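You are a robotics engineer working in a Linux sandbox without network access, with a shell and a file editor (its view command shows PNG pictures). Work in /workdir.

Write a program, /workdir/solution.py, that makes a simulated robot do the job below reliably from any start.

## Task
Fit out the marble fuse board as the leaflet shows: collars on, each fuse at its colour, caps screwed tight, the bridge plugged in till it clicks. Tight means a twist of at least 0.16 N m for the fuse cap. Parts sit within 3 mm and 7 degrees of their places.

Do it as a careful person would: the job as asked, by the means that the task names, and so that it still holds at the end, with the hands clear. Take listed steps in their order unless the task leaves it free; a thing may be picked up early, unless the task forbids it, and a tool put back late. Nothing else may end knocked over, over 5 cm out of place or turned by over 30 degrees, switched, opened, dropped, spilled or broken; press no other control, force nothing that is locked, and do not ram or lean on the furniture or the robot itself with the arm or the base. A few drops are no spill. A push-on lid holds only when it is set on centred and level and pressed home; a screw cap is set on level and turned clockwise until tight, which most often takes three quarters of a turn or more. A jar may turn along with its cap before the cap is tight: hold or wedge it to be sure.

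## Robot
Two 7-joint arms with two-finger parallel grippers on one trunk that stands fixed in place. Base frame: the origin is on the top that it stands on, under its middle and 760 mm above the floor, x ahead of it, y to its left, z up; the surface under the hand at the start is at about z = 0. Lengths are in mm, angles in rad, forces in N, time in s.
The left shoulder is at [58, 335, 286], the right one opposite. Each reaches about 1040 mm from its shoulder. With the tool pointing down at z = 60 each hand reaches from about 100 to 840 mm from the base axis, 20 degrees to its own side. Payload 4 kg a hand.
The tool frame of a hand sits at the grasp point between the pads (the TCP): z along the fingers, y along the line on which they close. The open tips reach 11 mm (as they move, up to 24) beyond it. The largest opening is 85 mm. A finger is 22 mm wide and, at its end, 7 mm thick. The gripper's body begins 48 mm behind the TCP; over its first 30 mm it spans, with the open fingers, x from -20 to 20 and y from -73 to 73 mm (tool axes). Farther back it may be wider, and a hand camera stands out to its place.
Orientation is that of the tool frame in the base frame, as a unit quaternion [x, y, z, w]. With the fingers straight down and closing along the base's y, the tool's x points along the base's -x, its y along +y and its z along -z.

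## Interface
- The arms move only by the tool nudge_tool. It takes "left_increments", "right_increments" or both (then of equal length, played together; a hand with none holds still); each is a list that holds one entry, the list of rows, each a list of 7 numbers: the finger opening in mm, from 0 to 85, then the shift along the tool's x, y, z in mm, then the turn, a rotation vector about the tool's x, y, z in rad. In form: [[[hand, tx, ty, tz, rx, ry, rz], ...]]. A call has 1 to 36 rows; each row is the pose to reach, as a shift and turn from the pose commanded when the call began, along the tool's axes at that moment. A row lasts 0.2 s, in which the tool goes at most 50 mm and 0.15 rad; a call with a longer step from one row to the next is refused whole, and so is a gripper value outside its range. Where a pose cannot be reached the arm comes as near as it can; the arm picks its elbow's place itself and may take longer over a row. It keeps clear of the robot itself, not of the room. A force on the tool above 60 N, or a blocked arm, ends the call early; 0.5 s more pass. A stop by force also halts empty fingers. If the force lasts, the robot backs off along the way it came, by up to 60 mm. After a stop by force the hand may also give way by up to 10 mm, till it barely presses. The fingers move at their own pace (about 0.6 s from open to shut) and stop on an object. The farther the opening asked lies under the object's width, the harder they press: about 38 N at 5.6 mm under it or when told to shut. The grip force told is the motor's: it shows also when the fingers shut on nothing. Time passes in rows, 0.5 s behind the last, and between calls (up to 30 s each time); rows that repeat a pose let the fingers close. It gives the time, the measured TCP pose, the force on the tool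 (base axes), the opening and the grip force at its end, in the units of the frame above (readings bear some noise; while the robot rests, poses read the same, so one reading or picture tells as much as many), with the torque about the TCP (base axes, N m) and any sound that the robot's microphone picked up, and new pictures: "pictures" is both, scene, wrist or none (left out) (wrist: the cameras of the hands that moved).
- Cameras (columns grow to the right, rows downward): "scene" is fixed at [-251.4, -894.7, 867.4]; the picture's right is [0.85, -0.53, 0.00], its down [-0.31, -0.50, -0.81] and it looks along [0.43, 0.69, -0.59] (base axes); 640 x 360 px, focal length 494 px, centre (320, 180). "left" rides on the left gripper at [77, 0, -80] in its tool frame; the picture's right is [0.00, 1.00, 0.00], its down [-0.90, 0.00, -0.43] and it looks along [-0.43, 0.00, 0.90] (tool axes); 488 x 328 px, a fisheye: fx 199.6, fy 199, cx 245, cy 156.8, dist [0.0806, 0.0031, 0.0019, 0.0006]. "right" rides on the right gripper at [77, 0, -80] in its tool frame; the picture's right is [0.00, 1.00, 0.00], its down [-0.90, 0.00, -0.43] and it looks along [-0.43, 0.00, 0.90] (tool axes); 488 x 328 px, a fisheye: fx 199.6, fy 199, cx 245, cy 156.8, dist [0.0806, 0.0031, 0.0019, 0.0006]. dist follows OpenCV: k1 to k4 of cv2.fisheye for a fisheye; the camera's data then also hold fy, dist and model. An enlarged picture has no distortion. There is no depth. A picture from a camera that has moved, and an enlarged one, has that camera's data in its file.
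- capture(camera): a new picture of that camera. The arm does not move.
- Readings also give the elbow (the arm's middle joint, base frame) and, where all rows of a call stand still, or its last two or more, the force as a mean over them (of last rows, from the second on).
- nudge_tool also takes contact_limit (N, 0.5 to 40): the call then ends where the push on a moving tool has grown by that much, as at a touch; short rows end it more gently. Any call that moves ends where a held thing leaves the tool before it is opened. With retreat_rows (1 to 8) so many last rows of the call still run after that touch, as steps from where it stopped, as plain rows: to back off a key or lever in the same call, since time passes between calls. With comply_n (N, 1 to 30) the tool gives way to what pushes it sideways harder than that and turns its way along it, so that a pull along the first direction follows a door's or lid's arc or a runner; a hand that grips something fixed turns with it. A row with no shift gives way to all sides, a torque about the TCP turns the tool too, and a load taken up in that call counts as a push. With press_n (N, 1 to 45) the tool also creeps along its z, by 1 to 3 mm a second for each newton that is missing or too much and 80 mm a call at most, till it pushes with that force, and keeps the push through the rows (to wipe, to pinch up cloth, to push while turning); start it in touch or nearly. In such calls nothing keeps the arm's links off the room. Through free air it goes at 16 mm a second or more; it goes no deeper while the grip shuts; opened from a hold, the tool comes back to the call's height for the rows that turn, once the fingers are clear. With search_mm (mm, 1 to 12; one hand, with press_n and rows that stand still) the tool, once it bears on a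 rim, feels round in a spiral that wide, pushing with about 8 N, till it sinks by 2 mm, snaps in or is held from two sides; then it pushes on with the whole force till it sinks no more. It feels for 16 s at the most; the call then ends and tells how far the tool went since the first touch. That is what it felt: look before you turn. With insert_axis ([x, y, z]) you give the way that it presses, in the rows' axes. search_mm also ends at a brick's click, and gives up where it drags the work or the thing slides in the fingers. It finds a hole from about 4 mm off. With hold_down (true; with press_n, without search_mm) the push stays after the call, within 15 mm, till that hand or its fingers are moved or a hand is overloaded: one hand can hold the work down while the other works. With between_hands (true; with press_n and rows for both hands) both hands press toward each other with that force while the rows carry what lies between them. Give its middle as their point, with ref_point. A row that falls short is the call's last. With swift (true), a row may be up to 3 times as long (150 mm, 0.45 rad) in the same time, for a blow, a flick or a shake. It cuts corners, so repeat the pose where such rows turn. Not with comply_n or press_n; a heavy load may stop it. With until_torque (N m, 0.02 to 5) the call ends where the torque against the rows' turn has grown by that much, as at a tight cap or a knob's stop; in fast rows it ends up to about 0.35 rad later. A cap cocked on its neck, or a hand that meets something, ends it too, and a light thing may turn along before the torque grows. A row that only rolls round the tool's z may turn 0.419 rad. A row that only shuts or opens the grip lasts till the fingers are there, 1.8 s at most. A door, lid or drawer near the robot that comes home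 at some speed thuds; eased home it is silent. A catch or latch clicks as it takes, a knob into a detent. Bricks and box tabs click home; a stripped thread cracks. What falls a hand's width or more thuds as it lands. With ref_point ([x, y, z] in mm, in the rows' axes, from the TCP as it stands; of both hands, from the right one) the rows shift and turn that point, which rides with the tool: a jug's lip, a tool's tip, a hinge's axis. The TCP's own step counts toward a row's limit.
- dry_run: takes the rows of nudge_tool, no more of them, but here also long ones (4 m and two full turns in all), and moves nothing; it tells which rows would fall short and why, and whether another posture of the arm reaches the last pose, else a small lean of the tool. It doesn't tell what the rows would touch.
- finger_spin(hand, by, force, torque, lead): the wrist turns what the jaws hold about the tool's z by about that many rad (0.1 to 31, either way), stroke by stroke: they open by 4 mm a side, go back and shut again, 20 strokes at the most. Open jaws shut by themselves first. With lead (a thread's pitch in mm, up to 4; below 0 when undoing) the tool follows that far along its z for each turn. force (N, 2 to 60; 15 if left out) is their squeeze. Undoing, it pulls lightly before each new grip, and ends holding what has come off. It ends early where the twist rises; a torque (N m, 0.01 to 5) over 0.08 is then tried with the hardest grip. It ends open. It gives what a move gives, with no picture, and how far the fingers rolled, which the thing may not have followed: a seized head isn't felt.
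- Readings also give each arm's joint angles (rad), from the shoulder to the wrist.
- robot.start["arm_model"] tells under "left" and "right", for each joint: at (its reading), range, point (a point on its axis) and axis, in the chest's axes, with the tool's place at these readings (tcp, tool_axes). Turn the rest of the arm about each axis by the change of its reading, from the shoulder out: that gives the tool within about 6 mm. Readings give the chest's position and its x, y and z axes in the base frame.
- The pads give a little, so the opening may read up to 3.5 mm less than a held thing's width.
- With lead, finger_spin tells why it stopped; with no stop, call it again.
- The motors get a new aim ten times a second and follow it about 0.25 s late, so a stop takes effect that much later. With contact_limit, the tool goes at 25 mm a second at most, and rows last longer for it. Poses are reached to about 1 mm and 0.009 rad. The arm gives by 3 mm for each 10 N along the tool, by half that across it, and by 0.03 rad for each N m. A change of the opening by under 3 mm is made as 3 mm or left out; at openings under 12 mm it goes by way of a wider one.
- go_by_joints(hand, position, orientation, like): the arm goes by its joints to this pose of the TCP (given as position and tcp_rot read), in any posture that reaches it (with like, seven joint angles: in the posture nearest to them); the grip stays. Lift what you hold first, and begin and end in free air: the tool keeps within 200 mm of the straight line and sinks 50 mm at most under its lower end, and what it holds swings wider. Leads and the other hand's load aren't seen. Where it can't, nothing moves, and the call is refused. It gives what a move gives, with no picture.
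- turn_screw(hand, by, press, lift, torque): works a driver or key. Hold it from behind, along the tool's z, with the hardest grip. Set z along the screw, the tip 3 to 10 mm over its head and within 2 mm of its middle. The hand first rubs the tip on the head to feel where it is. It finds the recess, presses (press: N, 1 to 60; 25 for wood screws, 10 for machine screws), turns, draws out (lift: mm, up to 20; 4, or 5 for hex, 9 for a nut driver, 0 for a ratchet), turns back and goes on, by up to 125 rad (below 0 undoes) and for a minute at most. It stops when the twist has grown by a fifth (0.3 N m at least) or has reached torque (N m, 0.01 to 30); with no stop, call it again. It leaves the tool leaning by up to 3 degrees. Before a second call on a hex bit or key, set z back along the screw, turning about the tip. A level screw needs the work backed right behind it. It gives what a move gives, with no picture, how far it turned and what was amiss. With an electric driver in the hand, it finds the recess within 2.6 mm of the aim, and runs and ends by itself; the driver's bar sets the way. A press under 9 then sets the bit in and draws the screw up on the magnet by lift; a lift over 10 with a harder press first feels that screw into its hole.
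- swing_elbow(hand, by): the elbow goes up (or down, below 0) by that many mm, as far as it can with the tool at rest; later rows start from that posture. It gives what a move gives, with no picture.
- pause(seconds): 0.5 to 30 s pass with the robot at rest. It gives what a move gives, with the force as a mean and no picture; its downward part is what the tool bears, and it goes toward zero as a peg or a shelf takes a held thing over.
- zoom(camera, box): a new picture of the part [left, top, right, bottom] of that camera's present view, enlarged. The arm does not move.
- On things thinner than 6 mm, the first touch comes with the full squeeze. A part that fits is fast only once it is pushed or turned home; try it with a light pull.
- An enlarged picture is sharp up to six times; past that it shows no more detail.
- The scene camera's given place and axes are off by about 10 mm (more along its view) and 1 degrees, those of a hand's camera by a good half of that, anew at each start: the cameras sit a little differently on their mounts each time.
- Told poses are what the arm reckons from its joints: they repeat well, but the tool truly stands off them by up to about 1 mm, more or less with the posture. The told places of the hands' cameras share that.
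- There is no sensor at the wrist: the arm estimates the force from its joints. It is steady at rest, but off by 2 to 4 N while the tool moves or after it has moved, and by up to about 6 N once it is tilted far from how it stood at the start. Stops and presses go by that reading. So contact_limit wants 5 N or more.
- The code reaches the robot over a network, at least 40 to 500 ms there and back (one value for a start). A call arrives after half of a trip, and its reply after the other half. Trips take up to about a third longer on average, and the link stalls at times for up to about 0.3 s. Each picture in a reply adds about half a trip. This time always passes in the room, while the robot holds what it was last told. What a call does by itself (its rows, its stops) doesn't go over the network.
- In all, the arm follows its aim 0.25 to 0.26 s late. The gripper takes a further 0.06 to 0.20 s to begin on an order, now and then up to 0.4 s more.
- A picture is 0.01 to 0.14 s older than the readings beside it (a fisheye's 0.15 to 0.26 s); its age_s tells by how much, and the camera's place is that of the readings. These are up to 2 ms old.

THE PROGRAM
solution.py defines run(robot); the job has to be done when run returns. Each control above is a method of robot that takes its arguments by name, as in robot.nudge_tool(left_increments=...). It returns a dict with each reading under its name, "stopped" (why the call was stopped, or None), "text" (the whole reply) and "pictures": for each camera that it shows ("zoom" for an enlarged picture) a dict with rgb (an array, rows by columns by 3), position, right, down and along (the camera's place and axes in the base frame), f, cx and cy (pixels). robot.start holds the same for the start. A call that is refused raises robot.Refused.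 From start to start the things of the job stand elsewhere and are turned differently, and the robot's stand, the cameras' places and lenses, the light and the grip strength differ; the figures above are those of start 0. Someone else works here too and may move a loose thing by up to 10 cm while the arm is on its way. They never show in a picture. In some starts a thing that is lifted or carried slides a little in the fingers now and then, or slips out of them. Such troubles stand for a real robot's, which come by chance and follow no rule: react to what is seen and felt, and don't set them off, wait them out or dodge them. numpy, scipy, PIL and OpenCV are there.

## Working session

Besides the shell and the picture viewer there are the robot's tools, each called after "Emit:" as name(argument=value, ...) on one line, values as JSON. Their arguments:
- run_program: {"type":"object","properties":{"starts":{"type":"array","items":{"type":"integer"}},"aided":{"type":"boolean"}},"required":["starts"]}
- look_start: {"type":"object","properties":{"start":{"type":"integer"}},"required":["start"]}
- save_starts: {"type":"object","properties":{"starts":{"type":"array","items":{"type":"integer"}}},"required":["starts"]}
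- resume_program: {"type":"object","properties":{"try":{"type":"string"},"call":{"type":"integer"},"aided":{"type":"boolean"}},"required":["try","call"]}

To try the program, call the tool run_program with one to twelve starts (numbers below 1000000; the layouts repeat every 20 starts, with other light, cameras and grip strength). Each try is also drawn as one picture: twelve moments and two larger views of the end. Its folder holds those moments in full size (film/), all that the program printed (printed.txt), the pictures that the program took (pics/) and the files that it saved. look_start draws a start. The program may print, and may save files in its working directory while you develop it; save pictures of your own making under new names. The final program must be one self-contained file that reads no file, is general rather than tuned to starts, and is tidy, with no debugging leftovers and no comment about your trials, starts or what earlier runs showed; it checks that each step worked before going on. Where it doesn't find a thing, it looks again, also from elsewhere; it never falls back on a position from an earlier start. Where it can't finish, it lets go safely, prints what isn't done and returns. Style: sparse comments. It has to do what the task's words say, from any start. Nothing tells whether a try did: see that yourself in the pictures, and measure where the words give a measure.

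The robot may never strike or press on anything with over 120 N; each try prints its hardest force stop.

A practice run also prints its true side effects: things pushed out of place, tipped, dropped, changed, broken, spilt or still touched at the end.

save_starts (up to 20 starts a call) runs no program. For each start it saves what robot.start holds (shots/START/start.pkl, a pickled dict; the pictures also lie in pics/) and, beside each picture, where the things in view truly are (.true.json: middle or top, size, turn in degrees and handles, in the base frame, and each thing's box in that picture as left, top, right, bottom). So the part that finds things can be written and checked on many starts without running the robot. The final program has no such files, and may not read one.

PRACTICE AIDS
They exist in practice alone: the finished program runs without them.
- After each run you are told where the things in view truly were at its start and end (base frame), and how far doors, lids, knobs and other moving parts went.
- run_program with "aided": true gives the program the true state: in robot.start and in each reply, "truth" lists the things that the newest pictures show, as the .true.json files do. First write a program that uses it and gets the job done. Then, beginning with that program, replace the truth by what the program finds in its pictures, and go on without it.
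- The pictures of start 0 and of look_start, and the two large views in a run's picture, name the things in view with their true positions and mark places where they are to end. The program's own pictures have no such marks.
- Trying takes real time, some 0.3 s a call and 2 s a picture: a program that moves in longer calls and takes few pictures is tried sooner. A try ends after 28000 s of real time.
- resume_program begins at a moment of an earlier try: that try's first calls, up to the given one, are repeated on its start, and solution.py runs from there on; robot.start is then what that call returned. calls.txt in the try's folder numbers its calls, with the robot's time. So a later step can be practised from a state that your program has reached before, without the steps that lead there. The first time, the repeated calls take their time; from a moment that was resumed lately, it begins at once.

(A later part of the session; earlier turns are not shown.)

```bash
cd /workdir; cat src/g_job*
```

```text
# ---------------------------------------------------------------- the job

@dataclasses.dataclass(eq=False)
class Slot:
    """A part's place on the board; the heights of its foot clear above it, set down and home; how far it may stand proud."""
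    name: str
    kind: str
    place: tuple
    clear: float
    rest: float
    home: float
    proud: float = 3.5

    def seat(self, height):
        return shift(*self.place, height)


SLOTS = [*[Slot(f'collar on the {colour} socket', 'collar', at, 66, 36, 36) for colour, at in SOCKETS.items()],
         *[Slot(f'{colour} fuse', f'{colour} fuse', at, 63, 28, 28) for colour, at in SOCKETS.items()],
         *[Slot(f'cap on the {colour} socket', 'cap', at, 85, 59, 48) for colour, at in SOCKETS.items()],
         Slot('bridge', 'bridge', PLUG, 47, 24, 24, 7)]
HELD = {**MODELS, 'collar': Solid(tube(DARK, (0, 18), 24.8, bore=18.4))}
PITCH = 3.66
TWIST = 0.32
ATTEMPTS = 8
OUTLOOKS = {hand: np.array([305.0, 280 * SIDE[hand], 0]) for hand in HANDS}
EVERY_YAW = np.arange(24) * np.pi / 12


def canonical(kind, pose):
    """The same part at the same place: a collar with its upper face up, a round part with its y axis level."""
    if kind == 'collar' and pose[2, 2] < 0:
        pose = pose @ shift(z=18) @ turn(X * np.pi)
    if kind != 'bridge' and abs(pose[2, 2]) < 0.998:
        pose = pose @ turn(Z * np.arctan2(pose[2, 1], pose[2, 0]))
    return pose


class Job:
    def __init__(self, robot):
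        self.rig = Rig(robot)
        self.scene = Scene([(ARM_BASE, shift(*at)) for at in [(0, 0), *[arm.shoulder[:2] for arm in self.rig.arms.values()]]])
        self.planner = Planner(self.rig, self.scene)
        self.done, self.entered, self.false = [], [], []
        self.changed = self.snaps = None

    def run(self):
        try:
            if self.persist('finding the board', self.begin):
                all(self.persist(slot.name, functools.partial(self.fill, slot)) for slot in SLOTS)
        finally:
            self.end()

    def persist(self, name, step):
        for attempt in range(ATTEMPTS):
            try:
                if attempt:
                    self.withdraw()
                step()
                return True
            except Trouble as trouble:
                print(f'{name}: {trouble}')
                if self.rig.load:
                    self.rig.load.failures += 1
        return False

    def fill(self, slot):
        if slot in self.entered and slot not in self.scene.fitted and not self.rig.load:
            self.inspect(slot)
        if slot not in self.scene.fitted:
            if self.rig.load and self.rig.load.failures > 2:
                self.put_down()
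            if not self.rig.load:
                self.fetch(slot)
            if not from_top(self.rig.load.hold):
                self.pass_over(slot)
            self.insert(slot)
        if slot.kind == 'cap':
            self.screw(slot)
        if slot.kind == 'bridge' and self.rig.snaps == self.snaps:
            self.press_home(slot)
        self.done.append(slot)

    def end(self):
        for step in (self.withdraw, self.put_down, self.withdraw, *[functools.partial(self.park, hand) for hand in HANDS]):
            try:
                step()
            except Trouble as trouble:
                print(f'clearing the hands: {trouble}')
        left = [slot.name for slot in SLOTS if slot not in self.done]
        print('Not done: ' + ', '.join(left) if left else 'The fuse board is fitted out.')

    # ------------------------------------------------------------ getting about

    @property
    def level(self):
        """The height at which a hand and its load pass over everything that belongs to the job."""
        tops = [apply(pose, solid.edges[:, :3])[:, 2].max() for solid, pose in self.scene.things()]
        return max([60.0, *tops]) + 26 + 25 * min(self.rig.knocks, 3)

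    def travel(self, stance):
        """Takes a hand to its stance or, where that lies under the level, straight above it."""
        rig, hand, arm = self.rig, stance.hand, self.rig.arms[stance.hand]
        path, joints = self.planner.route(stance, self.level)
        rows = paced(path, 44.0)
        own = arm.follow(rig.joints(hand), np.r_[rows, paced([path[-1], stance.pose], 44.0)])
        swivel = arm.swivel(own)
        if (arm.room(own).min() > min(0.15, arm.room(rig.joints(hand)) - 0.03) and np.abs(swivel).max() < 1.1
                and abs(swivel[-1] - arm.swivel(stance.q)[0]) < 0.6):
            try:
                rig.play(hand, rows)
                return
            except FellShort:
                path, joints = self.planner.route(stance, self.level)
        for stage in arm.stages(joints):
            rig.by_joints(hand, path[stage], joints[stage])
        rig.line(hand, path[-1])

    def park(self, hand):
        home = self.planner.homes[hand]
        if not self.rig.is_at(hand, home.pose, 20):
            self.travel(home)

    def go(self, stance):
        """Takes a hand to its stance, or above it, with the other hand out of the way."""
        if not np.isfinite(stance.cost):
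            raise Trouble('no posture of the arm leaves enough room')
        self.park(OTHER[stance.hand])
        self.travel(stance)

    def withdraw(self):
        """Lets go of what is not a load, and lifts both hands."""
        rig = self.rig
        for hand in HANDS:
            if not rig.holds(hand) and rig.opening[hand] < rig.width(hand) - 1 and rig.width(hand) > 7:
                rig.fingers(hand, rig.width(hand) + 10)
        if norm(rig.pose('left')[:3, 3] - rig.pose('right')[:3, 3]) < 120:
            hand = OTHER[rig.load.hand] if rig.load else 'left'
            rig.line(hand, rig.pose(hand) @ shift(z=-80))
        for hand in HANDS:
            rig.rise(hand, self.level)

    # ------------------------------------------------------------ looking

    def begin(self):
        stances = [self.planner.overlook(hand, OUTLOOKS[hand], 405, np.arange(-0.6, 0.7, 0.15)) for hand in HANDS]
        for stance in stances:
            self.travel(stance)
        self.find_board([self.look(hand, (320, 0, 0), 210) for hand in HANDS])
        for stance in stances:
            self.calibrate(stance.hand)
            self.travel(stance)
            self.take_stock(stance.hand, OUTLOOKS[stance.hand], 250)

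    def find_board(self, views=()):
        """Finds the board in the views, or else from one place after another above the table."""
        scene, hand = self.scene, self.rig.load.hand if self.rig.load else None
        board = find_board(views, scene.robot)
        for spot in ((300, 0), (300, 150), (300, -150), (380, 0), (220, 0)):
            if board is not None:
                break
            looker = hand or HANDS[spot[1] < 0]
            self.go(self.planner.overlook(looker, spot, 380, EVERY_YAW))
            board = find_board([self.look(looker, (*spot, 0), 220)], scene.robot)
        if board is None:
            raise Trouble('the board is not to be seen')
        scene.board = levelled(board)
        scene.note_free()

    def calibrate(self, hand):
        """Fits the camera's place on the tool to views of the board from two heights and two sides."""
        rig, scene, camera = self.rig, self.scene, self.rig.cameras[hand]
        middle = scene.board[:3, 3]
        poses, views = np.array([shift(*middle[:2], 215) @ downward(yaw) for yaw in EVERY_YAW]), []
        for _ in range(2):
            self.go(self.planner.best(hand, poses))
            views.append(rig.look(hand, middle, 150))
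            poses = poses[apart(rig.pose(hand), poses)[1] > 2.2]
        rig.line(hand, shift(z=-85) @ rig.pose(hand), step=35.0)
        views.append(rig.look(hand, middle, 140))
        camera.mount, boards = camera.told, []
        for view in views:
            boards.append(find_board([view], scene.robot, boards[-1] if boards else scene.board))
            if boards[-1] is None:
                raise Trouble('the board is not to be seen')
        shown = [(view, *view.surface(BOARD, board, scene.robot, 40)) for view, board in zip(views, boards)]
        camera.white = np.median(np.concatenate([v.colours(pixels[stuff == WHITE]) for v, pixels, stuff, _ in shown]), 0)
        board = reconcile(views, boards)
        for reach in (8, 4):
            board, _ = fit(BOARD, board, views, scene.robot, (6, 6, 0.3, 0.002, 0.002, 0.05), reach=reach, mount_doubt=MOUNT_DOUBT)
        if min(fit(BOARD, board, [view], scene.robot, np.full(6, 1e-4), reach=1.5)[1] for view in views) < 0.5:
            camera.mount = camera.told
            raise Trouble('the views of the board do not agree')
        scene.board = levelled(board)

    def look(self, hand, point, half):
        view, load = self.rig.look(hand, point, half), self.rig.load
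        if load:
            view.hands.append((HELD[load.kind], self.rig.pose(load.hand) @ load.hold))
        return view

    def follow_board(self, view, others=()):
        """The board's pose as the view shows it, or None if it is no longer about where it was."""
        scene = self.scene
        others = [*scene.things(board=False), *others]
        for reach in (4, 15):
            pose, support = fit(BOARD, scene.board, [view], others, (reach, reach, 0.8, 0.004, 0.004, reach / 130), reach=reach)
            if support > 0.42 and view.likeness(BOARD, pose, others, 40) > 0.5:
                scene.board = levelled(pose)
                return pose
        return None

    def board_in(self, view, others=()):
        pose = self.follow_board(view, others)
        if pose is None:
            self.withdraw()
            self.find_board()
            raise Trouble('the board was not where it had been')
        return pose

    def wanted(self, kind):
        taken = sum(slot.kind == kind for slot in self.scene.fitted) + bool(self.rig.load and self.rig.load.kind == kind)
        return sum(slot.kind == kind for slot in SLOTS) - taken

    def take_stock(self, hand, spot, half, kinds=MODELS):
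        """Brings the plates and the loose parts up to date, as far as a look at the spot shows them."""
        scene, view = self.scene, self.look(hand, spot, half)
        for support, (solid, pose) in find_plates(view, [(BOARD, scene.board), *scene.robot]):
            if support > 0.3:
                scene.plates = [p for p in scene.plates if norm((p[1] - pose)[:3, 3]) > 140] + [(solid, pose)]
        search = Search(view, scene)
        hints = search.parts([kind for kind in kinds if self.wanted(kind)])
        covered = [part for part in scene.loose if part.kind in kinds and search.covers(part)]
        hints += [part for part in covered if all(norm(part.middle - hint.middle) > 15 for hint in hints)]
        scene.loose = [part for part in scene.loose if part not in covered]
        seen = [self.examine(hand, hint, hints) for hint in hints if all(norm(hint.middle - place) > 15 for place in self.false)]
        parts, scene.loose = scene.loose + [part for part in seen if part], []
        for part in sorted(parts, key=lambda part: -part.score):
            if len(self.candidates(part.kind)) < self.wanted(part.kind) and all(norm(part.middle - p.middle) > 22 for p in scene.loose):
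                scene.loose.append(part)
        scene.note_free(view)

    def survey(self, spot, kind, closely):
        """Looks down on the spot from high up and, if the kind does not show, at the places around it one by one."""
        hand = HANDS[int(spot[1] < 0)]
        spot = np.clip([*spot[:2], 0], (200, -430, 0), (380, 430, 0))
        yaws = EVERY_YAW[6:19] if closely > 1 else np.arange(-0.9, 1, 0.15)
        self.go(self.planner.overlook(hand, spot, 405, yaws))
        if abs(spot[1] - self.scene.board[1, 3]) < 330 and self.follow_board(self.look(hand, self.scene.board[:3, 3], 170)) is None:
            self.find_board()
            self.go(self.planner.overlook(hand, spot, 405, yaws))
        self.take_stock(hand, spot, 250)
        for x, y in itertools.product((0, -150, 150), repeat=2) if closely else ():
            if self.candidates(kind):
                return
            self.take_stock(hand, spot + (x, y, 0), 120, [kind])

    def candidates(self, kind):
        return sorted((part for part in self.scene.loose if part.kind == kind), key=lambda part: -part.score)

    def examine(self, hand, part, others):
        """Looks closely at a loose part from where the hand is; the part as it now shows, or None."""
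        view = self.look(hand, part.middle, 70)
        search = Search(view, self.scene, [(p.solid, p.pose) for p in others if norm(p.middle - part.middle) > 60])
        seen = [search.settle(p.kind, p.pose) for p in [part, *search.parts([part.kind], part.middle, 30)[:2]]]
        seen.append(search.refit(part))
        return max((p for p in seen if p.score > 0.4 and norm(p.middle - part.middle) < 26), key=lambda p: p.score, default=None)

    # ------------------------------------------------------------ taking a part

    def choose(self, slot):
        """A loose part for the slot, with the stance and the grip to take it in."""
        rounds = [(spot, closely) for closely in range(3) for spot in (*OUTLOOKS.values(), self.scene.board[:3, 3])]
        if self.changed is not None:
            spot, self.changed = self.changed, None
            self.survey(spot, slot.kind, 1)
        for spot, closely in [(None, 0), *rounds]:
            if spot is not None:
                self.survey(spot, slot.kind, closely)
            plans = []
            for part in self.candidates(slot.kind):
                part.pose = canonical(part.kind, part.pose)
                plan = self.planner.taking(part, self.scene.board @ slot.seat(slot.rest))
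                plans += [(part, *plan)] if plan else []
                if plan and plan[0].cost < 2.5:
                    break
            if plans:
                return min(plans, key=lambda plan: plan[1].cost)
        raise Trouble('no such part is to be found within reach')

    def fetch(self, slot):
        rig = self.rig
        part, stance, grip = self.choose(slot)
        for _ in range(4):
            rig.opening[stance.hand] = grip.opening
            self.go(stance)
            hand, before = stance.hand, part
            self.changed = before.middle
            self.scene.loose.remove(before)
            part = self.examine(hand, before, self.scene.loose)
            if part is None:
                if before.score < 0.5:
                    self.false.append(before.middle)
                raise Trouble('the part is not where it was')
            self.scene.loose.append(part)
            part.pose = canonical(part.kind, part.pose)
            plan = self.planner.taking(part, self.scene.board @ slot.seat(slot.rest))
            if plan is None:
                raise Trouble('there is no room to take the part')
            stance, grip = plan
            far, angle = apart(shift(z=rig.pose(hand)[2, 3] - stance.pose[2, 3]) @ stance.pose, rig.pose(hand))
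            if stance.hand == hand and far < 45 and angle < 0.9:
                break
        try:
            self.take(part, stance, grip)
        except Trouble:
            self.planner.shunned.append((stance.hand, stance.pose))
            raise
        self.changed = None

    def take(self, part, stance, grip):
        rig, hand = self.rig, stance.hand
        rig.opening[hand] = grip.opening
        above = shift(z=rig.pose(hand)[2, 3] - stance.pose[2, 3]) @ stance.pose
        if not rig.is_at(hand, above, 12):
            self.go(stance)
        if abs(rig.width(hand) - grip.opening) > 3.5:
            rig.fingers(hand, grip.opening)
        if not rig.reaches(stance, stance.pose):
            raise Trouble('the arm cannot get down to the part')
        top = max(apply(p.pose, p.solid.edges[:, :3])[:, 2].max() for p in self.scene.loose if norm(p.middle - part.middle) < 60)
        rise = top + 8 - rig.lowest(hand, stance.pose)
        rig.line(hand, *[shift(z=z) @ stance.pose for z in (max(rise, rig.pose(hand)[2, 3] - stance.pose[2, 3] - 10), rise)])
        rig.feel(hand, stance.pose)
        if not rig.is_at(hand, stance.pose, 3.5):
            raise Trouble('the fingers touched something on the way down')
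        width = rig.fingers(hand, 0)
        if abs(width - grip.width) > 4.5:
            rig.fingers(hand, grip.opening)
            raise Trouble('the fingers did not close on the part')
        hold = inv(rig.pose(hand)) @ stance.pose @ inv(grip.pose)
        rig.load = Load(hand, part.kind, hold, width, stance.pose @ inv(grip.pose))
        self.scene.loose.remove(part)
        if rig.feel(hand, shift(z=12) @ rig.pose(hand), force=16.0):
            rig.load = None
            raise Trouble('the part does not come free')

    def see_load(self, views):
        """Fits the held part's pose in the fingers, where it may have slid or turned."""
        load, tool = self.rig.load, self.rig.pose(self.rig.load.hand)
        solid, given = HELD[load.kind], tool @ load.hold
        bare = [copy.copy(view) for view in views]
        for view in bare:
            view.hands = view.hands[:len(HANDS)]

        def attempt(slide, twist, doubt, trust):
            start = shift(z=-slide) @ nudged(tool @ shift(z=15), np.r_[0, 0, 0, Y * twist]) @ given
            pose, support = fit(solid, start, bare, [], (doubt, 1, doubt, 0.012, doubt / 90, 0.01), axes=tool, reach=2 + doubt)
            return trust * np.sqrt(support * np.mean([view.likeness(solid, pose, []) for view in bare])), pose

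        tries = [attempt(0, 0, 2, 1.0), attempt(0, 0, 5, 0.93), attempt(6, 0, 4, 0.9)]
        if max(score for score, _ in tries) < 0.55:
            tries += [attempt(slide, twist, 6, 0.85) for slide in (0, 7, 14) for twist in (-0.5, -0.25, 0, 0.25, 0.5)]
        score, pose = max(tries, key=lambda t: t[0])
        if score < 0.4:
            load.failures += 1
            raise Trouble('the part does not lie in the fingers as it should')
        load.hold = inv(tool) @ pose

    def pass_over(self, slot):
        """Passes a part that was not taken from its top to the other hand, which takes it so."""
        rig, load = self.rig, self.rig.load
        giver, taker = load.hand, OTHER[load.hand]
        plan = self.planner.meeting(giver, load.kind, load.hold, load.width, self.scene.board @ slot.seat(slot.rest), rig.joints(giver))
        if plan is None:
            load.failures += 2
            raise Trouble('the other hand cannot take the part over')
        giving, taking, grip = plan
        try:
            self.go(giving)
            rig.opening[taker] = grip.opening
            back = taking.pose @ shift(z=-85)
            self.travel(Stance(taker, back, rig.arms[taker].adapt(taking.q, back), taking.cost))
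            middle = apply(rig.pose(giver) @ load.hold, MODELS[load.kind].middle)
            self.see_load([self.look(hand, middle, 50) for hand in HANDS])
            goal = rig.pose(giver) @ load.hold @ grip.pose
            if not rig.reaches(taking, goal):
                raise Trouble('the hands cannot meet')
            rig.line(taker, goal @ shift(z=-70), goal @ shift(z=-32))
            rig.feel(taker, goal)
            if not rig.is_at(taker, goal, 4):
                raise Trouble('the taking hand touched something')
            width = rig.fingers(taker, 0)
            if abs(width - grip.width) > 4.5:
                raise Trouble('the taking hand did not close on the part')
        except Trouble:
            self.planner.shunned += [(giver, giving.pose), (taker, taking.pose)]
            raise
        upright = shift(*load.origin[:2, 3], self.scene.ground(load.origin[None, :3, 3])[0])
        rig.load = Load(taker, load.kind, inv(rig.pose(taker)) @ goal @ inv(grip.pose), width, upright)
        rig.fingers(giver, load.width + 12)
        rig.line(giver, rig.pose(giver) @ shift(z=-75))
        self.park(giver)

    def put_down(self):
        """Sets a held part back where it was taken, or else on the nearest bare place."""
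        rig, load = self.rig, self.rig.load
        if not load:
            return
        solid, things = MODELS[load.kind], self.scene.things()
        for far, angle in [(0, 0), *itertools.product((50, 90, 130), np.arange(8) * np.pi / 4)]:
            seat = shift(far * np.cos(angle), far * np.sin(angle)) @ load.origin
            points = apply(seat, solid.edges[:, :3])
            lift = self.scene.ground(points).max() - points[:, 2].min() if far else 0
            if far and clearance((points + Z * (lift + 8))[None], things)[0] < 7:
                continue
            stance = self.planner.setting(load.hand, load.kind, load.hold, load.width, shift(z=lift + 3) @ seat)
            if np.isfinite(stance.cost) and stance.pose[2, 2] < -0.7:
                self.go(stance)
                break
        pose = rig.pose(load.hand)
        rig.feel(load.hand, shift(z=-rig.lowest(load.hand, pose) - 2) @ pose)
        self.release()
        self.changed = pose[:3, 3]
        self.withdraw()

    def release(self):
        load, self.rig.load = self.rig.load, None
        self.rig.fingers(load.hand, self.rig.width(load.hand) + 10)

    # ------------------------------------------------------------ fitting a part

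    def aim(self, slot):
        """Looks at the load and the board together; the tool's pose in which the part rests in its slot."""
        rig, load = self.rig, self.rig.load
        part, seat = rig.pose(load.hand) @ load.hold, self.scene.board @ slot.seat(slot.rest)
        view = self.look(load.hand, (apply(part, MODELS[load.kind].middle) + seat[:3, 3]) / 2, 85)
        self.see_load([view])
        view.hands[-1] = HELD[load.kind], rig.pose(load.hand) @ load.hold
        place = self.board_in(view) @ slot.seat(slot.rest)
        part = rig.pose(load.hand) @ load.hold
        if load.kind == 'bridge':
            seats = shift(*place[:3, 3]) @ turn(rotvec(self.scene.board)) @ spins(load.kind)
            return seats[apart(part, seats)[1].argmin()] @ inv(load.hold)
        tilt = np.cross(part[:3, 2], Z)
        return shift(*place[:3, 3]) @ turn(unit(tilt) * np.arcsin(norm(tilt))) @ shift(*-part[:3, 3]) @ rig.pose(load.hand)

    def insert(self, slot):
        rig, load, hand = self.rig, self.rig.load, self.rig.load.hand
        self.changed = self.scene.board[:3, 3]
        for _ in range(3):
            stance = self.planner.setting(hand, load.kind, load.hold, load.width, self.scene.board @ slot.seat(slot.rest))
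            self.go(stance)
            goal = self.aim(slot)
            if apart(goal, stance.pose)[1] < 0.12:
                break
        if not rig.reaches(stance, goal):
            self.planner.shunned.append((hand, stance.pose))
            raise Trouble('the arm cannot get down to the board')
        above = shift(z=slot.clear - slot.rest)
        for _ in range(3):
            rig.line(hand, shift(z=max(rig.pose(hand)[2, 3] - goal[2, 3] - 8, above[2, 3])) @ goal, above @ goal)
            goal = self.aim(slot)
            if rig.is_at(hand, above @ goal, 3.5):
                break
        self.snaps = rig.snaps
        rig.feel(hand, above @ goal, shift(z=-4) @ goal)
        if rig.pose(hand)[2, 3] - goal[2, 3] > slot.proud:
            rig.press(hand, 20 if load.kind == 'bridge' else 10, search_mm=5)
        if rig.pose(hand)[2, 3] - goal[2, 3] > slot.proud + 1.5 and rig.snaps == self.snaps:
            self.planner.shunned.append((hand, stance.pose))
            raise Trouble('the part does not go into its place')
        if load.kind == 'bridge' and rig.snaps == self.snaps:
            rig.press(hand, 32)
        self.entered.append(slot)
        self.release()
        rig.rise(hand, slot.rest + MODELS[slot.kind].high[2] + 12)
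        if self.height_in(hand, slot, slot.rest) is None:
            raise Trouble('the part does not show in its place')
        self.changed = None

    def press_home(self, slot):
        """Pushes on the top of the bridge with shut fingers until it clicks."""
        rig = self.rig
        tips = slot.seat(slot.home + MODELS[slot.kind].high[2] + 1) @ spins('cap')
        poses = np.concatenate([self.scene.board @ tips @ downward(0, lean) @ shift(z=-tip_reach(0)) for lean in (0, 0.2, -0.2)])
        stance = min((self.planner.best(hand, poses, 40 * (1 + poses[:, 2, 2]), openings=(0,)) for hand in HANDS),
                     key=lambda stance: stance.cost)
        hand, board = stance.hand, self.scene.board
        rig.opening[hand] = 40.0
        self.go(stance)
        if self.height_in(hand, slot, slot.home) is None:
            raise Trouble('the bridge is not in its socket')
        goal = self.scene.board @ inv(board) @ stance.pose
        rig.fingers(hand, 0)
        rig.line(hand, shift(z=25) @ goal)
        rig.feel(hand, shift(z=-4) @ goal)
        rig.press(hand, 45)
        if rig.snaps == self.snaps:
            rig.rows(hand, [[0, *-z * rig.pose(hand)[2, :3], 0, 0, 0] for z in (1, 2, 3, 3)])
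        rig.rise(hand, self.level + 15)
        if rig.snaps == self.snaps:
            self.planner.shunned.append((hand, stance.pose))
            raise Trouble('the bridge does not click')

    def fit_in(self, hand, slot, heights):
        """Looks at the slot; the score and the pose on the board of its part, as fitted from each of the heights."""
        scene, solid = self.scene, HELD[slot.kind]
        scene.fitted.pop(slot, None)
        view = self.look(hand, apply(scene.board, np.r_[slot.place, slot.rest + 10]), 80)
        board = self.board_in(view, [(solid, scene.board @ slot.seat(heights[0]))])
        others, found = scene.things(), []
        for height in heights:
            pose, support = fit(solid, board @ slot.seat(height), [view], others, (1.5, 1.5, 3, 0.03, 0.03, 0.02), reach=3.5)
            found.append((np.sqrt(support * view.likeness(solid, pose, others)), inv(board) @ pose))
        return found

    def height_in(self, hand, slot, *heights):
        """The height of the part if it stands straight in the slot, about as high as expected; it then counts as fitted."""
        found = self.fit_in(hand, slot, [*heights, slot.rest + 9, slot.rest + 15])
        score, pose = max(found[:len(heights)], key=lambda f: f[0])
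        if score < max(0.54, max(s for s, _ in found) - 0.1) or pose[2, 3] > slot.rest + 4:
            return None
        if norm(pose[:2, 3] - slot.place) > 3.5 or pose[2, 2] < np.cos(0.14):
            return None
        height = float(np.clip(pose[2, 3], slot.home, slot.rest))
        self.scene.fitted[slot] = slot.kind, slot.seat(height)
        return height

    def inspect(self, slot):
        """Looks again, from another side, at a slot over which a part was let go."""
        spot = apply(self.scene.board, np.r_[slot.place, 0])
        hand = HANDS[int(spot[1] < 0)]
        yaws = np.roll(EVERY_YAW, 8 * self.entered.count(slot))[:10]
        self.go(self.planner.best(hand, [shift(*spot[:2], 150) @ downward(yaw) for yaw in yaws]))
        self.entered.append(slot)
        if self.height_in(hand, slot, *np.unique([slot.home, (slot.home + slot.rest) / 2, slot.rest])) is None:
            score, pose = max(self.fit_in(hand, slot, slot.rest + np.array([7, 14, 21])), key=lambda f: f[0])
            if score > 0.54:
                self.scene.loose.append(Part(slot.kind, self.scene.board @ pose, score))
                self.changed = None

    def screw(self, slot):
        """Runs the cap down its thread until the twist shows that it is tight."""
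        rig, scene = self.rig, self.scene
        width = GRIPS['cap'][0][0]

        def grasp(height):
            return scene.board @ slot.seat(height + 15 + tip_reach(width)) @ downward(0)

        def cap_height():
            height = self.height_in(hand, slot, *np.linspace(slot.home, slot.rest, 3))
            if height is None:
                raise Trouble('the cap is not on its socket')
            return height

        busy = min(HANDS, key=lambda hand: norm((rig.pose(hand) - scene.board)[:3, 3]))
        stance = self.planner.turning(grasp(slot.rest), busy)
        hand = stance.hand
        rig.opening[hand] = width + 11
        self.go(stance)
        height = cap_height()
        goal = shift(*grasp(height)[:3, 3] - stance.pose[:3, 3]) @ stance.pose
        rig.line(hand, shift(z=28) @ goal)
        rig.feel(hand, goal)
        if not rig.is_at(hand, goal, 3.5):
            raise Trouble('the fingers touched something on the way down to the cap')
        rig.call('finger_spin', hand=hand, by=float(2 * np.pi * (height - slot.home) / PITCH + 8), force=25, torque=TWIST, lead=PITCH)
        tight = 'twist' in (rig.state['stopped'] or '')
        rig.opening[hand] = rig.width(hand)
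        rig.rise(hand, slot.rest + MODELS['cap'].high[2] + 6)
        if cap_height() > slot.home + 2.5 or not tight:
            raise Trouble('the cap is not down and tight yet')


def run(robot):
    Job(robot).run()
```

```bash
cd /workdir; cat src/a_head.py src/d_arm.py src/e_rig.py
```

```text
"""Fits out the marble fuse board: collars, fuses, caps, bridge.

Every thing is found by fitting a small solid model to pictures of the hand cameras.
Lengths are in mm and angles in rad; a pose is a 4 x 4 matrix.
"""
import copy
import dataclasses
import functools
import itertools
import re

import cv2
import numpy as np
from scipy import ndimage
from scipy.optimize import least_squares
from scipy.spatial import ConvexHull
from scipy.spatial.transform import Rotation, Slerp

HANDS = ('left', 'right')
OTHER = {'left': 'right', 'right': 'left'}
X, Y, Z = np.eye(3)


def shift(x=0.0, y=0.0, z=0.0):
    pose = np.eye(4)
    pose[:3, 3] = x, y, z
    return pose


def turn(vector):
    pose = np.eye(4)
    pose[:3, :3] = Rotation.from_rotvec(vector).as_matrix()
    return pose


def rotvec(pose):
    return Rotation.from_matrix(pose[..., :3, :3]).as_rotvec()


def apply(pose, points):
    return points @ np.swapaxes(pose[..., :3, :3], -1, -2) + (pose[..., None, :3, 3] if pose.ndim > 2 else pose[:3, 3])


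def unit(v):
    return v / (np.linalg.norm(v, axis=-1, keepdims=True) + 1e-12)


def wrap(angle):
    return (angle + np.pi) % (2 * np.pi) - np.pi


def apart(a, b):
    """Distance and angle between poses."""
    between = inv(a) @ b
    return norm(between[..., :3, 3], axis=-1), norm(rotvec(between), axis=-1)


def downward(yaw, lean=0.0):
    """Tool pointing down; a positive lean raises the side that carries the camera."""
    return turn(Z * yaw) @ np.diag([-1.0, 1.0, -1.0, 1.0]) @ turn(Y * lean)


inv = np.linalg.inv
norm = np.linalg.norm


# ---------------------------------------------------------------- kinematics

LIMB = 48.0


class Arm:
    def __init__(self, start, hand):
        model = start['arm_model'][hand]
        chest = shift(*start['chest position'])
        chest[:3, :3] = np.array(start['chest axes']).T
        self.at = np.array(model['at'])
        self.range = np.array(model['range'])
        self.points = apply(chest, np.array(model['point']))
        self.axes = unit(np.array(model['axis']) @ chest[:3, :3].T)
        self.tool = shift(*model['tcp'])
        self.tool[:3, :3] = Rotation.from_matrix(np.array(model['tool_axes']).T).as_matrix()
        self.tool = chest @ self.tool
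        self.shoulder = np.array([*self.points[0, :2], self.points[1, 2]])
        self.upper = norm(self.points[3] - self.points[1])
        self.fore = norm(self.points[5] - self.points[3])
        self.hand = norm(self.tool[:3, 3] - self.points[5])

    def forward(self, q):
        """Joint places, joint axes and tool poses for rows of joint angles."""
        frame = np.tile(np.eye(4), (len(q), 1, 1))
        points, axes = [], []
        for point, axis, by in zip(self.points, self.axes, (q - self.at).T):
            points.append(frame[:, :3, :3] @ point + frame[:, :3, 3])
            axes.append(frame[:, :3, :3] @ axis)
            k = np.cross(np.eye(3), axis)
            step = np.tile(np.eye(4), (len(q), 1, 1))
            step[:, :3, :3] += np.sin(by)[:, None, None] * k + (1 - np.cos(by))[:, None, None] * (k @ k)
            step[:, :3, 3] = point - step[:, :3, :3] @ point
            frame = frame @ step
        return np.stack(points, 1), np.stack(axes, 1), frame @ self.tool

    def misfit(self, q, poses):
        """The joints' places and axes, how far the tool is from the poses, and how each joint moves it."""
        points, axes, tool = self.forward(q)
        error = np.c_[(poses[:, :3, 3] - tool[:, :3, 3]) / 300, rotvec(poses[:, :3, :3] @ np.swapaxes(tool[:, :3, :3], 1, 2))]
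        return points, axes, error, np.concatenate([np.cross(axes, tool[:, None, :3, 3] - points) / 300, axes], 2)

    @staticmethod
    def step(error, slopes):
        step = np.linalg.solve(slopes @ np.swapaxes(slopes, 1, 2) + 3e-4 * np.eye(7), slopes @ error[..., None])[..., 0]
        return step / np.maximum(1, np.abs(step).max(1, keepdims=True) / 0.6)

    def room(self, q):
        """How far the joints are from their stops, and the wrist from being straight."""
        room = np.minimum(q - self.range[:, 0], self.range[:, 1] - q) * (1, 1, 1, 3, 1, 1, 1)
        return np.minimum(room.min(-1), np.abs(q[..., 5]) + 0.03)

    def solve(self, poses, swivel, seed=None):
        """Joint angles with the elbow swung out of its highest place by swivel, and whether they reach the poses."""
        reach = poses[:, :3, 3] - self.hand * poses[:, :3, 2] - self.shoulder
        side = unit(np.cross(Z, reach))
        up = np.cross(unit(reach), side)
        normal = side * np.cos(swivel)[:, None] - up * np.sin(swivel)[:, None]
        q = self.guess(reach) if seed is None else seed.copy()
        for _ in range(22 if seed is None else 10):
            points, axes, error, slopes = self.misfit(q, poses)
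            aside = np.sum(normal * (self.shoulder - points[:, 3]), 1)
            swings = np.sum(np.cross(axes, points[:, 3:4] - points) * normal[:, None], 2) * (np.arange(7) < 3)
            q += self.step(np.c_[error, aside / 600], np.concatenate([slopes, swings[..., None] / 600], 2))
        if seed is None:
            flipped = np.abs(wrap(q[:, 4])) > 2.2
            q[flipped, 4:] = q[flipped, 4:] * [1, -1, 1] + [np.pi, 0, np.pi]
            q = wrap(q)
        return q, norm(error, axis=1) < 0.01

    def follow(self, q, poses):
        """The joint angles along a path when the arm picks its own posture: it moves its joints the least."""
        found = [q[None]]
        for pose in np.repeat(poses, 2, 0):
            found.append(found[-1] + self.step(*self.misfit(found[-1], pose[None])[2:]))
        return np.concatenate(found[2::2])

    def stages(self, joints):
        """A few of the rows of joint angles, such that even turns from one to the next keep the tool on their path."""
        path, first = self.forward(joints)[2], 0
        length = np.r_[0, np.cumsum(norm(np.diff(joints, axis=0), axis=1) + 1e-6)]
        while first < len(joints) - 1:
            for last in range(len(joints) - 1, first, -1):
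                share = (length[first:last + 1, None] - length[first]) / (length[last] - length[first])
                between = self.forward(joints[first] + share * (joints[last] - joints[first]))[2]
                far, angle = apart(between, path[first:last + 1])
                sag = min(between[0, 2, 3], between[-1, 2, 3]) - between[:, 2, 3].min()
                if (far + 80 * angle).max() < 15 and sag < 25 and length[last] - length[first] < 2.2:
                    break
            yield last
            first = last

    def guess(self, reach):
        far = np.clip(norm(reach, axis=1), 200, self.upper + self.fore - 5)
        bend = np.arccos((far ** 2 - self.upper ** 2 - self.fore ** 2) / (2 * self.upper * self.fore))
        rise = np.arctan2(self.fore * np.sin(bend), self.upper + self.fore * np.cos(bend))
        q = np.zeros((len(reach), 7))
        q[:, 0] = np.arctan2(reach[:, 1], reach[:, 0]) * np.sign(self.axes[0, 2])
        q[:, 1] = np.arctan2(norm(reach[:, :2], axis=1), reach[:, 2]) - rise
        q[:, 3] = bend
        q[:, 5] = np.clip(np.pi - q[:, 1] - bend, 0.5, 2.0)
        return q

    def bones(self, q):
        """Centres of balls of radius LIMB that cover the arm from the shoulder to the finger tips."""
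        joints, _, tool = self.forward(q)
        ends = [joints[:, 1], joints[:, 3], joints[:, 5], tool[:, :3, 3] - 120 * tool[:, :3, 2]]
        balls = [a + (b - a) * k / count for a, b, count in zip(ends, ends[1:], (7, 5, 3)) for k in range(count)]
        gripper = np.array([(0, 0, -120), (60, 0, -95), (0, -30, -60), (0, 30, -60), (0, 0, -20)])
        return np.concatenate([np.stack(balls, 1), apply(tool, gripper)], 1)

    def swivel(self, q):
        joints = self.forward(np.atleast_2d(q))[0] - self.shoulder
        side = unit(np.cross(Z, joints[:, 5]))
        up = np.cross(unit(joints[:, 5]), side)
        return np.arctan2(np.sum(joints[:, 3] * side, 1), np.sum(joints[:, 3] * up, 1))

    def adapt(self, q, pose):
        """Joint angles for the pose in the posture of q."""
        return self.solve(pose[None], self.swivel(q), q[None])[0][0]


# ---------------------------------------------------------------- moving

class Trouble(Exception):
    """A step did not go as it should."""


class FellShort(Trouble):
    """An arm could not follow its rows."""


@dataclasses.dataclass
class Stance:
    hand: str
    pose: np.ndarray
    q: np.ndarray
    cost: float


@dataclasses.dataclass
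class Load:
    """A part in a hand: its pose in the tool's frame, and where it was taken from."""
    hand: str
    kind: str
    hold: np.ndarray
    width: float
    origin: np.ndarray
    failures: int = 0


def camera_pose(picture):
    pose = shift(*picture['position'])
    pose[:3, :3] = Rotation.from_matrix(np.array([picture[k] for k in ('right', 'down', 'along')]).T).as_matrix()
    return pose


def paced(path, step):
    """The poses of the rows that follow a path, the last row a short one."""
    path = np.array(path)
    far, angle = apart(path[:-1], path[1:])
    length = np.r_[0, np.cumsum(np.maximum(far / step, angle / 0.135) + 1e-6)]
    brisk = max(length[-1] - 0.25, 0)
    marks = np.r_[np.linspace(0, brisk, int(np.ceil(brisk)) + 1)[1:], length[-1]]
    rows = np.tile(np.eye(4), (len(marks), 1, 1))
    rows[:, :3, :3] = Slerp(length, Rotation.from_matrix(path[:, :3, :3]))(marks).as_matrix()
    rows[:, :3, 3] = np.array([np.interp(marks, length, p) for p in path[:, :3, 3].T]).T
    return rows


class Rig:
    """The arms, their fingers and their cameras."""

    def __init__(self, robot):
        self.robot, self.state, self.load = robot, robot.start, None
        self.knocks = self.snaps = 0
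        self.arms = {hand: Arm(robot.start, hand) for hand in HANDS}
        self.lenses = {hand: robot.start['pictures'][hand] for hand in HANDS}
        self.cameras = {hand: Camera(inv(self.pose(hand)) @ camera_pose(self.lenses[hand])) for hand in HANDS}
        self.opening = dict.fromkeys(HANDS, 85.0)

    def pose(self, hand):
        pose = shift(*self.state[hand + '_position'])
        pose[:3, :3] = Rotation.from_quat(self.state[hand + '_tcp_rot']).as_matrix()
        return pose

    def joints(self, hand):
        return np.array(self.state[hand + '_joint angles'])

    def width(self, hand):
        return self.state[hand + '_width']

    def holds(self, hand):
        return self.load is not None and self.load.hand == hand

    def lowest(self, hand, poses):
        """Height of the lowest point of the hand and its load."""
        points = hand_model(round(self.width(hand))).edges[:, :3]
        if self.holds(hand):
            points = np.r_[points, apply(self.load.hold, MODELS[self.load.kind].edges[:, :3])]
        return apply(poses, points)[..., 2].min(-1)

    def call(self, control, **arguments):
        """Runs a control; tells whether it ended early."""
        try:
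            self.state = getattr(self.robot, control)(**arguments)
        except self.robot.Refused as refusal:
            raise Trouble(f'{control} was refused: {refusal}') from None
        self.snaps += bool(re.search('heard:.*(snap|click)', self.state['text']))
        if self.load and self.width(self.load.hand) < 7:
            self.load = None
            raise Trouble('the part slipped out of the fingers')
        return bool(self.state['stopped'])

    def rows(self, hand, rows, **options):
        return self.call('nudge_tool', **{hand + '_increments': [np.array(rows, float).tolist()]}, **options)

    def increments(self, hand, poses):
        steps = inv(self.pose(hand)) @ poses
        return np.c_[np.full(len(steps), self.opening[hand]), steps[:, :3, 3], rotvec(steps)]

    def play(self, hand, poses, **options):
        """Takes a hand through a pose for each row; tells whether a touch ended it early."""
        for rows in np.array_split(poses, len(poses) // 21 + 1):
            if self.rows(hand, self.increments(hand, rows), **options):
                if 'as was asked' in self.state['stopped']:
                    return True
                self.knocked()
            if not self.is_at(hand, rows[-1], 7):
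                raise FellShort('the arm fell short')
        return False

    def knocked(self):
        self.knocks += 1
        raise Trouble('the arm was stopped: ' + self.state['stopped'])

    def is_at(self, hand, pose, within):
        far, angle = apart(self.pose(hand), pose)
        return far < within and angle < within / 100

    def line(self, hand, *poses, step=25.0, **options):
        return self.play(hand, paced([self.pose(hand), *poses], step), **options)

    def feel(self, hand, *poses, force=8.0):
        return self.line(hand, *poses, step=10.0, contact_limit=force)

    def rise(self, hand, level):
        by = level - self.lowest(hand, self.pose(hand))
        try:
            if by > 2:
                self.line(hand, shift(z=by) @ self.pose(hand), step=35.0)
        except FellShort:
            if self.lowest(hand, self.pose(hand)) < level - 7:
                raise

    def reaches(self, stance, pose):
        """Whether the hand can go straight to the pose, if need be after taking the posture of the stance."""
        hand = stance.hand

        def in_reach():
            rows = self.increments(hand, paced([self.pose(hand), pose], 40.0))
            return 'fall short' not in self.robot.dry_run(**{hand + '_increments': [rows.tolist()]})['text']

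        if in_reach():
            return True
        self.by_joints(hand, self.pose(hand), self.arms[hand].adapt(stance.q, self.pose(hand)))
        return in_reach()

    def by_joints(self, hand, goal, q):
        if self.call('go_by_joints', hand=hand, position=goal[:3, 3].tolist(), like=q.tolist(),
                     orientation=Rotation.from_matrix(goal[:3, :3]).as_quat().tolist()):
            self.knocked()
        if not self.is_at(hand, goal, 15):
            raise FellShort('the arm fell short')

    def fingers(self, hand, opening):
        self.opening[hand] = float(np.clip(opening, 0, 85))
        self.rows(hand, [[self.opening[hand], 0, 0, 0, 0, 0, 0]])
        return self.width(hand)

    def press(self, hand, force, **options):
        """Pushes straight down."""
        self.rows(hand, [[self.opening[hand], 0, 0, 0, 0, 0, 0]] * 5, press_n=force,
                  insert_axis=(-self.pose(hand)[2, :3]).tolist(), **options)

    def look(self, hand, point, half):
        """An enlarged picture of what lies within half of the point."""
        camera, lens = self.cameras[hand], self.lenses[hand]
        sight = apply(inv(self.pose(hand) @ camera.mount), np.array(point, float))
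        angle = np.arctan2(norm(sight[:2]), sight[2])
        centre = unit(sight[:2]) * angle * (1 + lens['dist'][0] * angle ** 2) * lens['f'] + (lens['cx'], lens['cy'])
        size = np.array(lens['rgb'].shape[1::-1])
        side = np.clip(lens['f'] * np.arctan2(half, norm(sight)), 30, 125)
        centre = np.clip(centre, side, size - side)
        picture = self.robot.zoom(camera=hand, box=np.r_[centre - side, centre + side].astype(int).tolist())['pictures']['zoom']
        hands = [(hand_model(round(self.width(h))), self.pose(h)) for h in HANDS]
        return View(picture, camera, self.pose(hand), hands)
```

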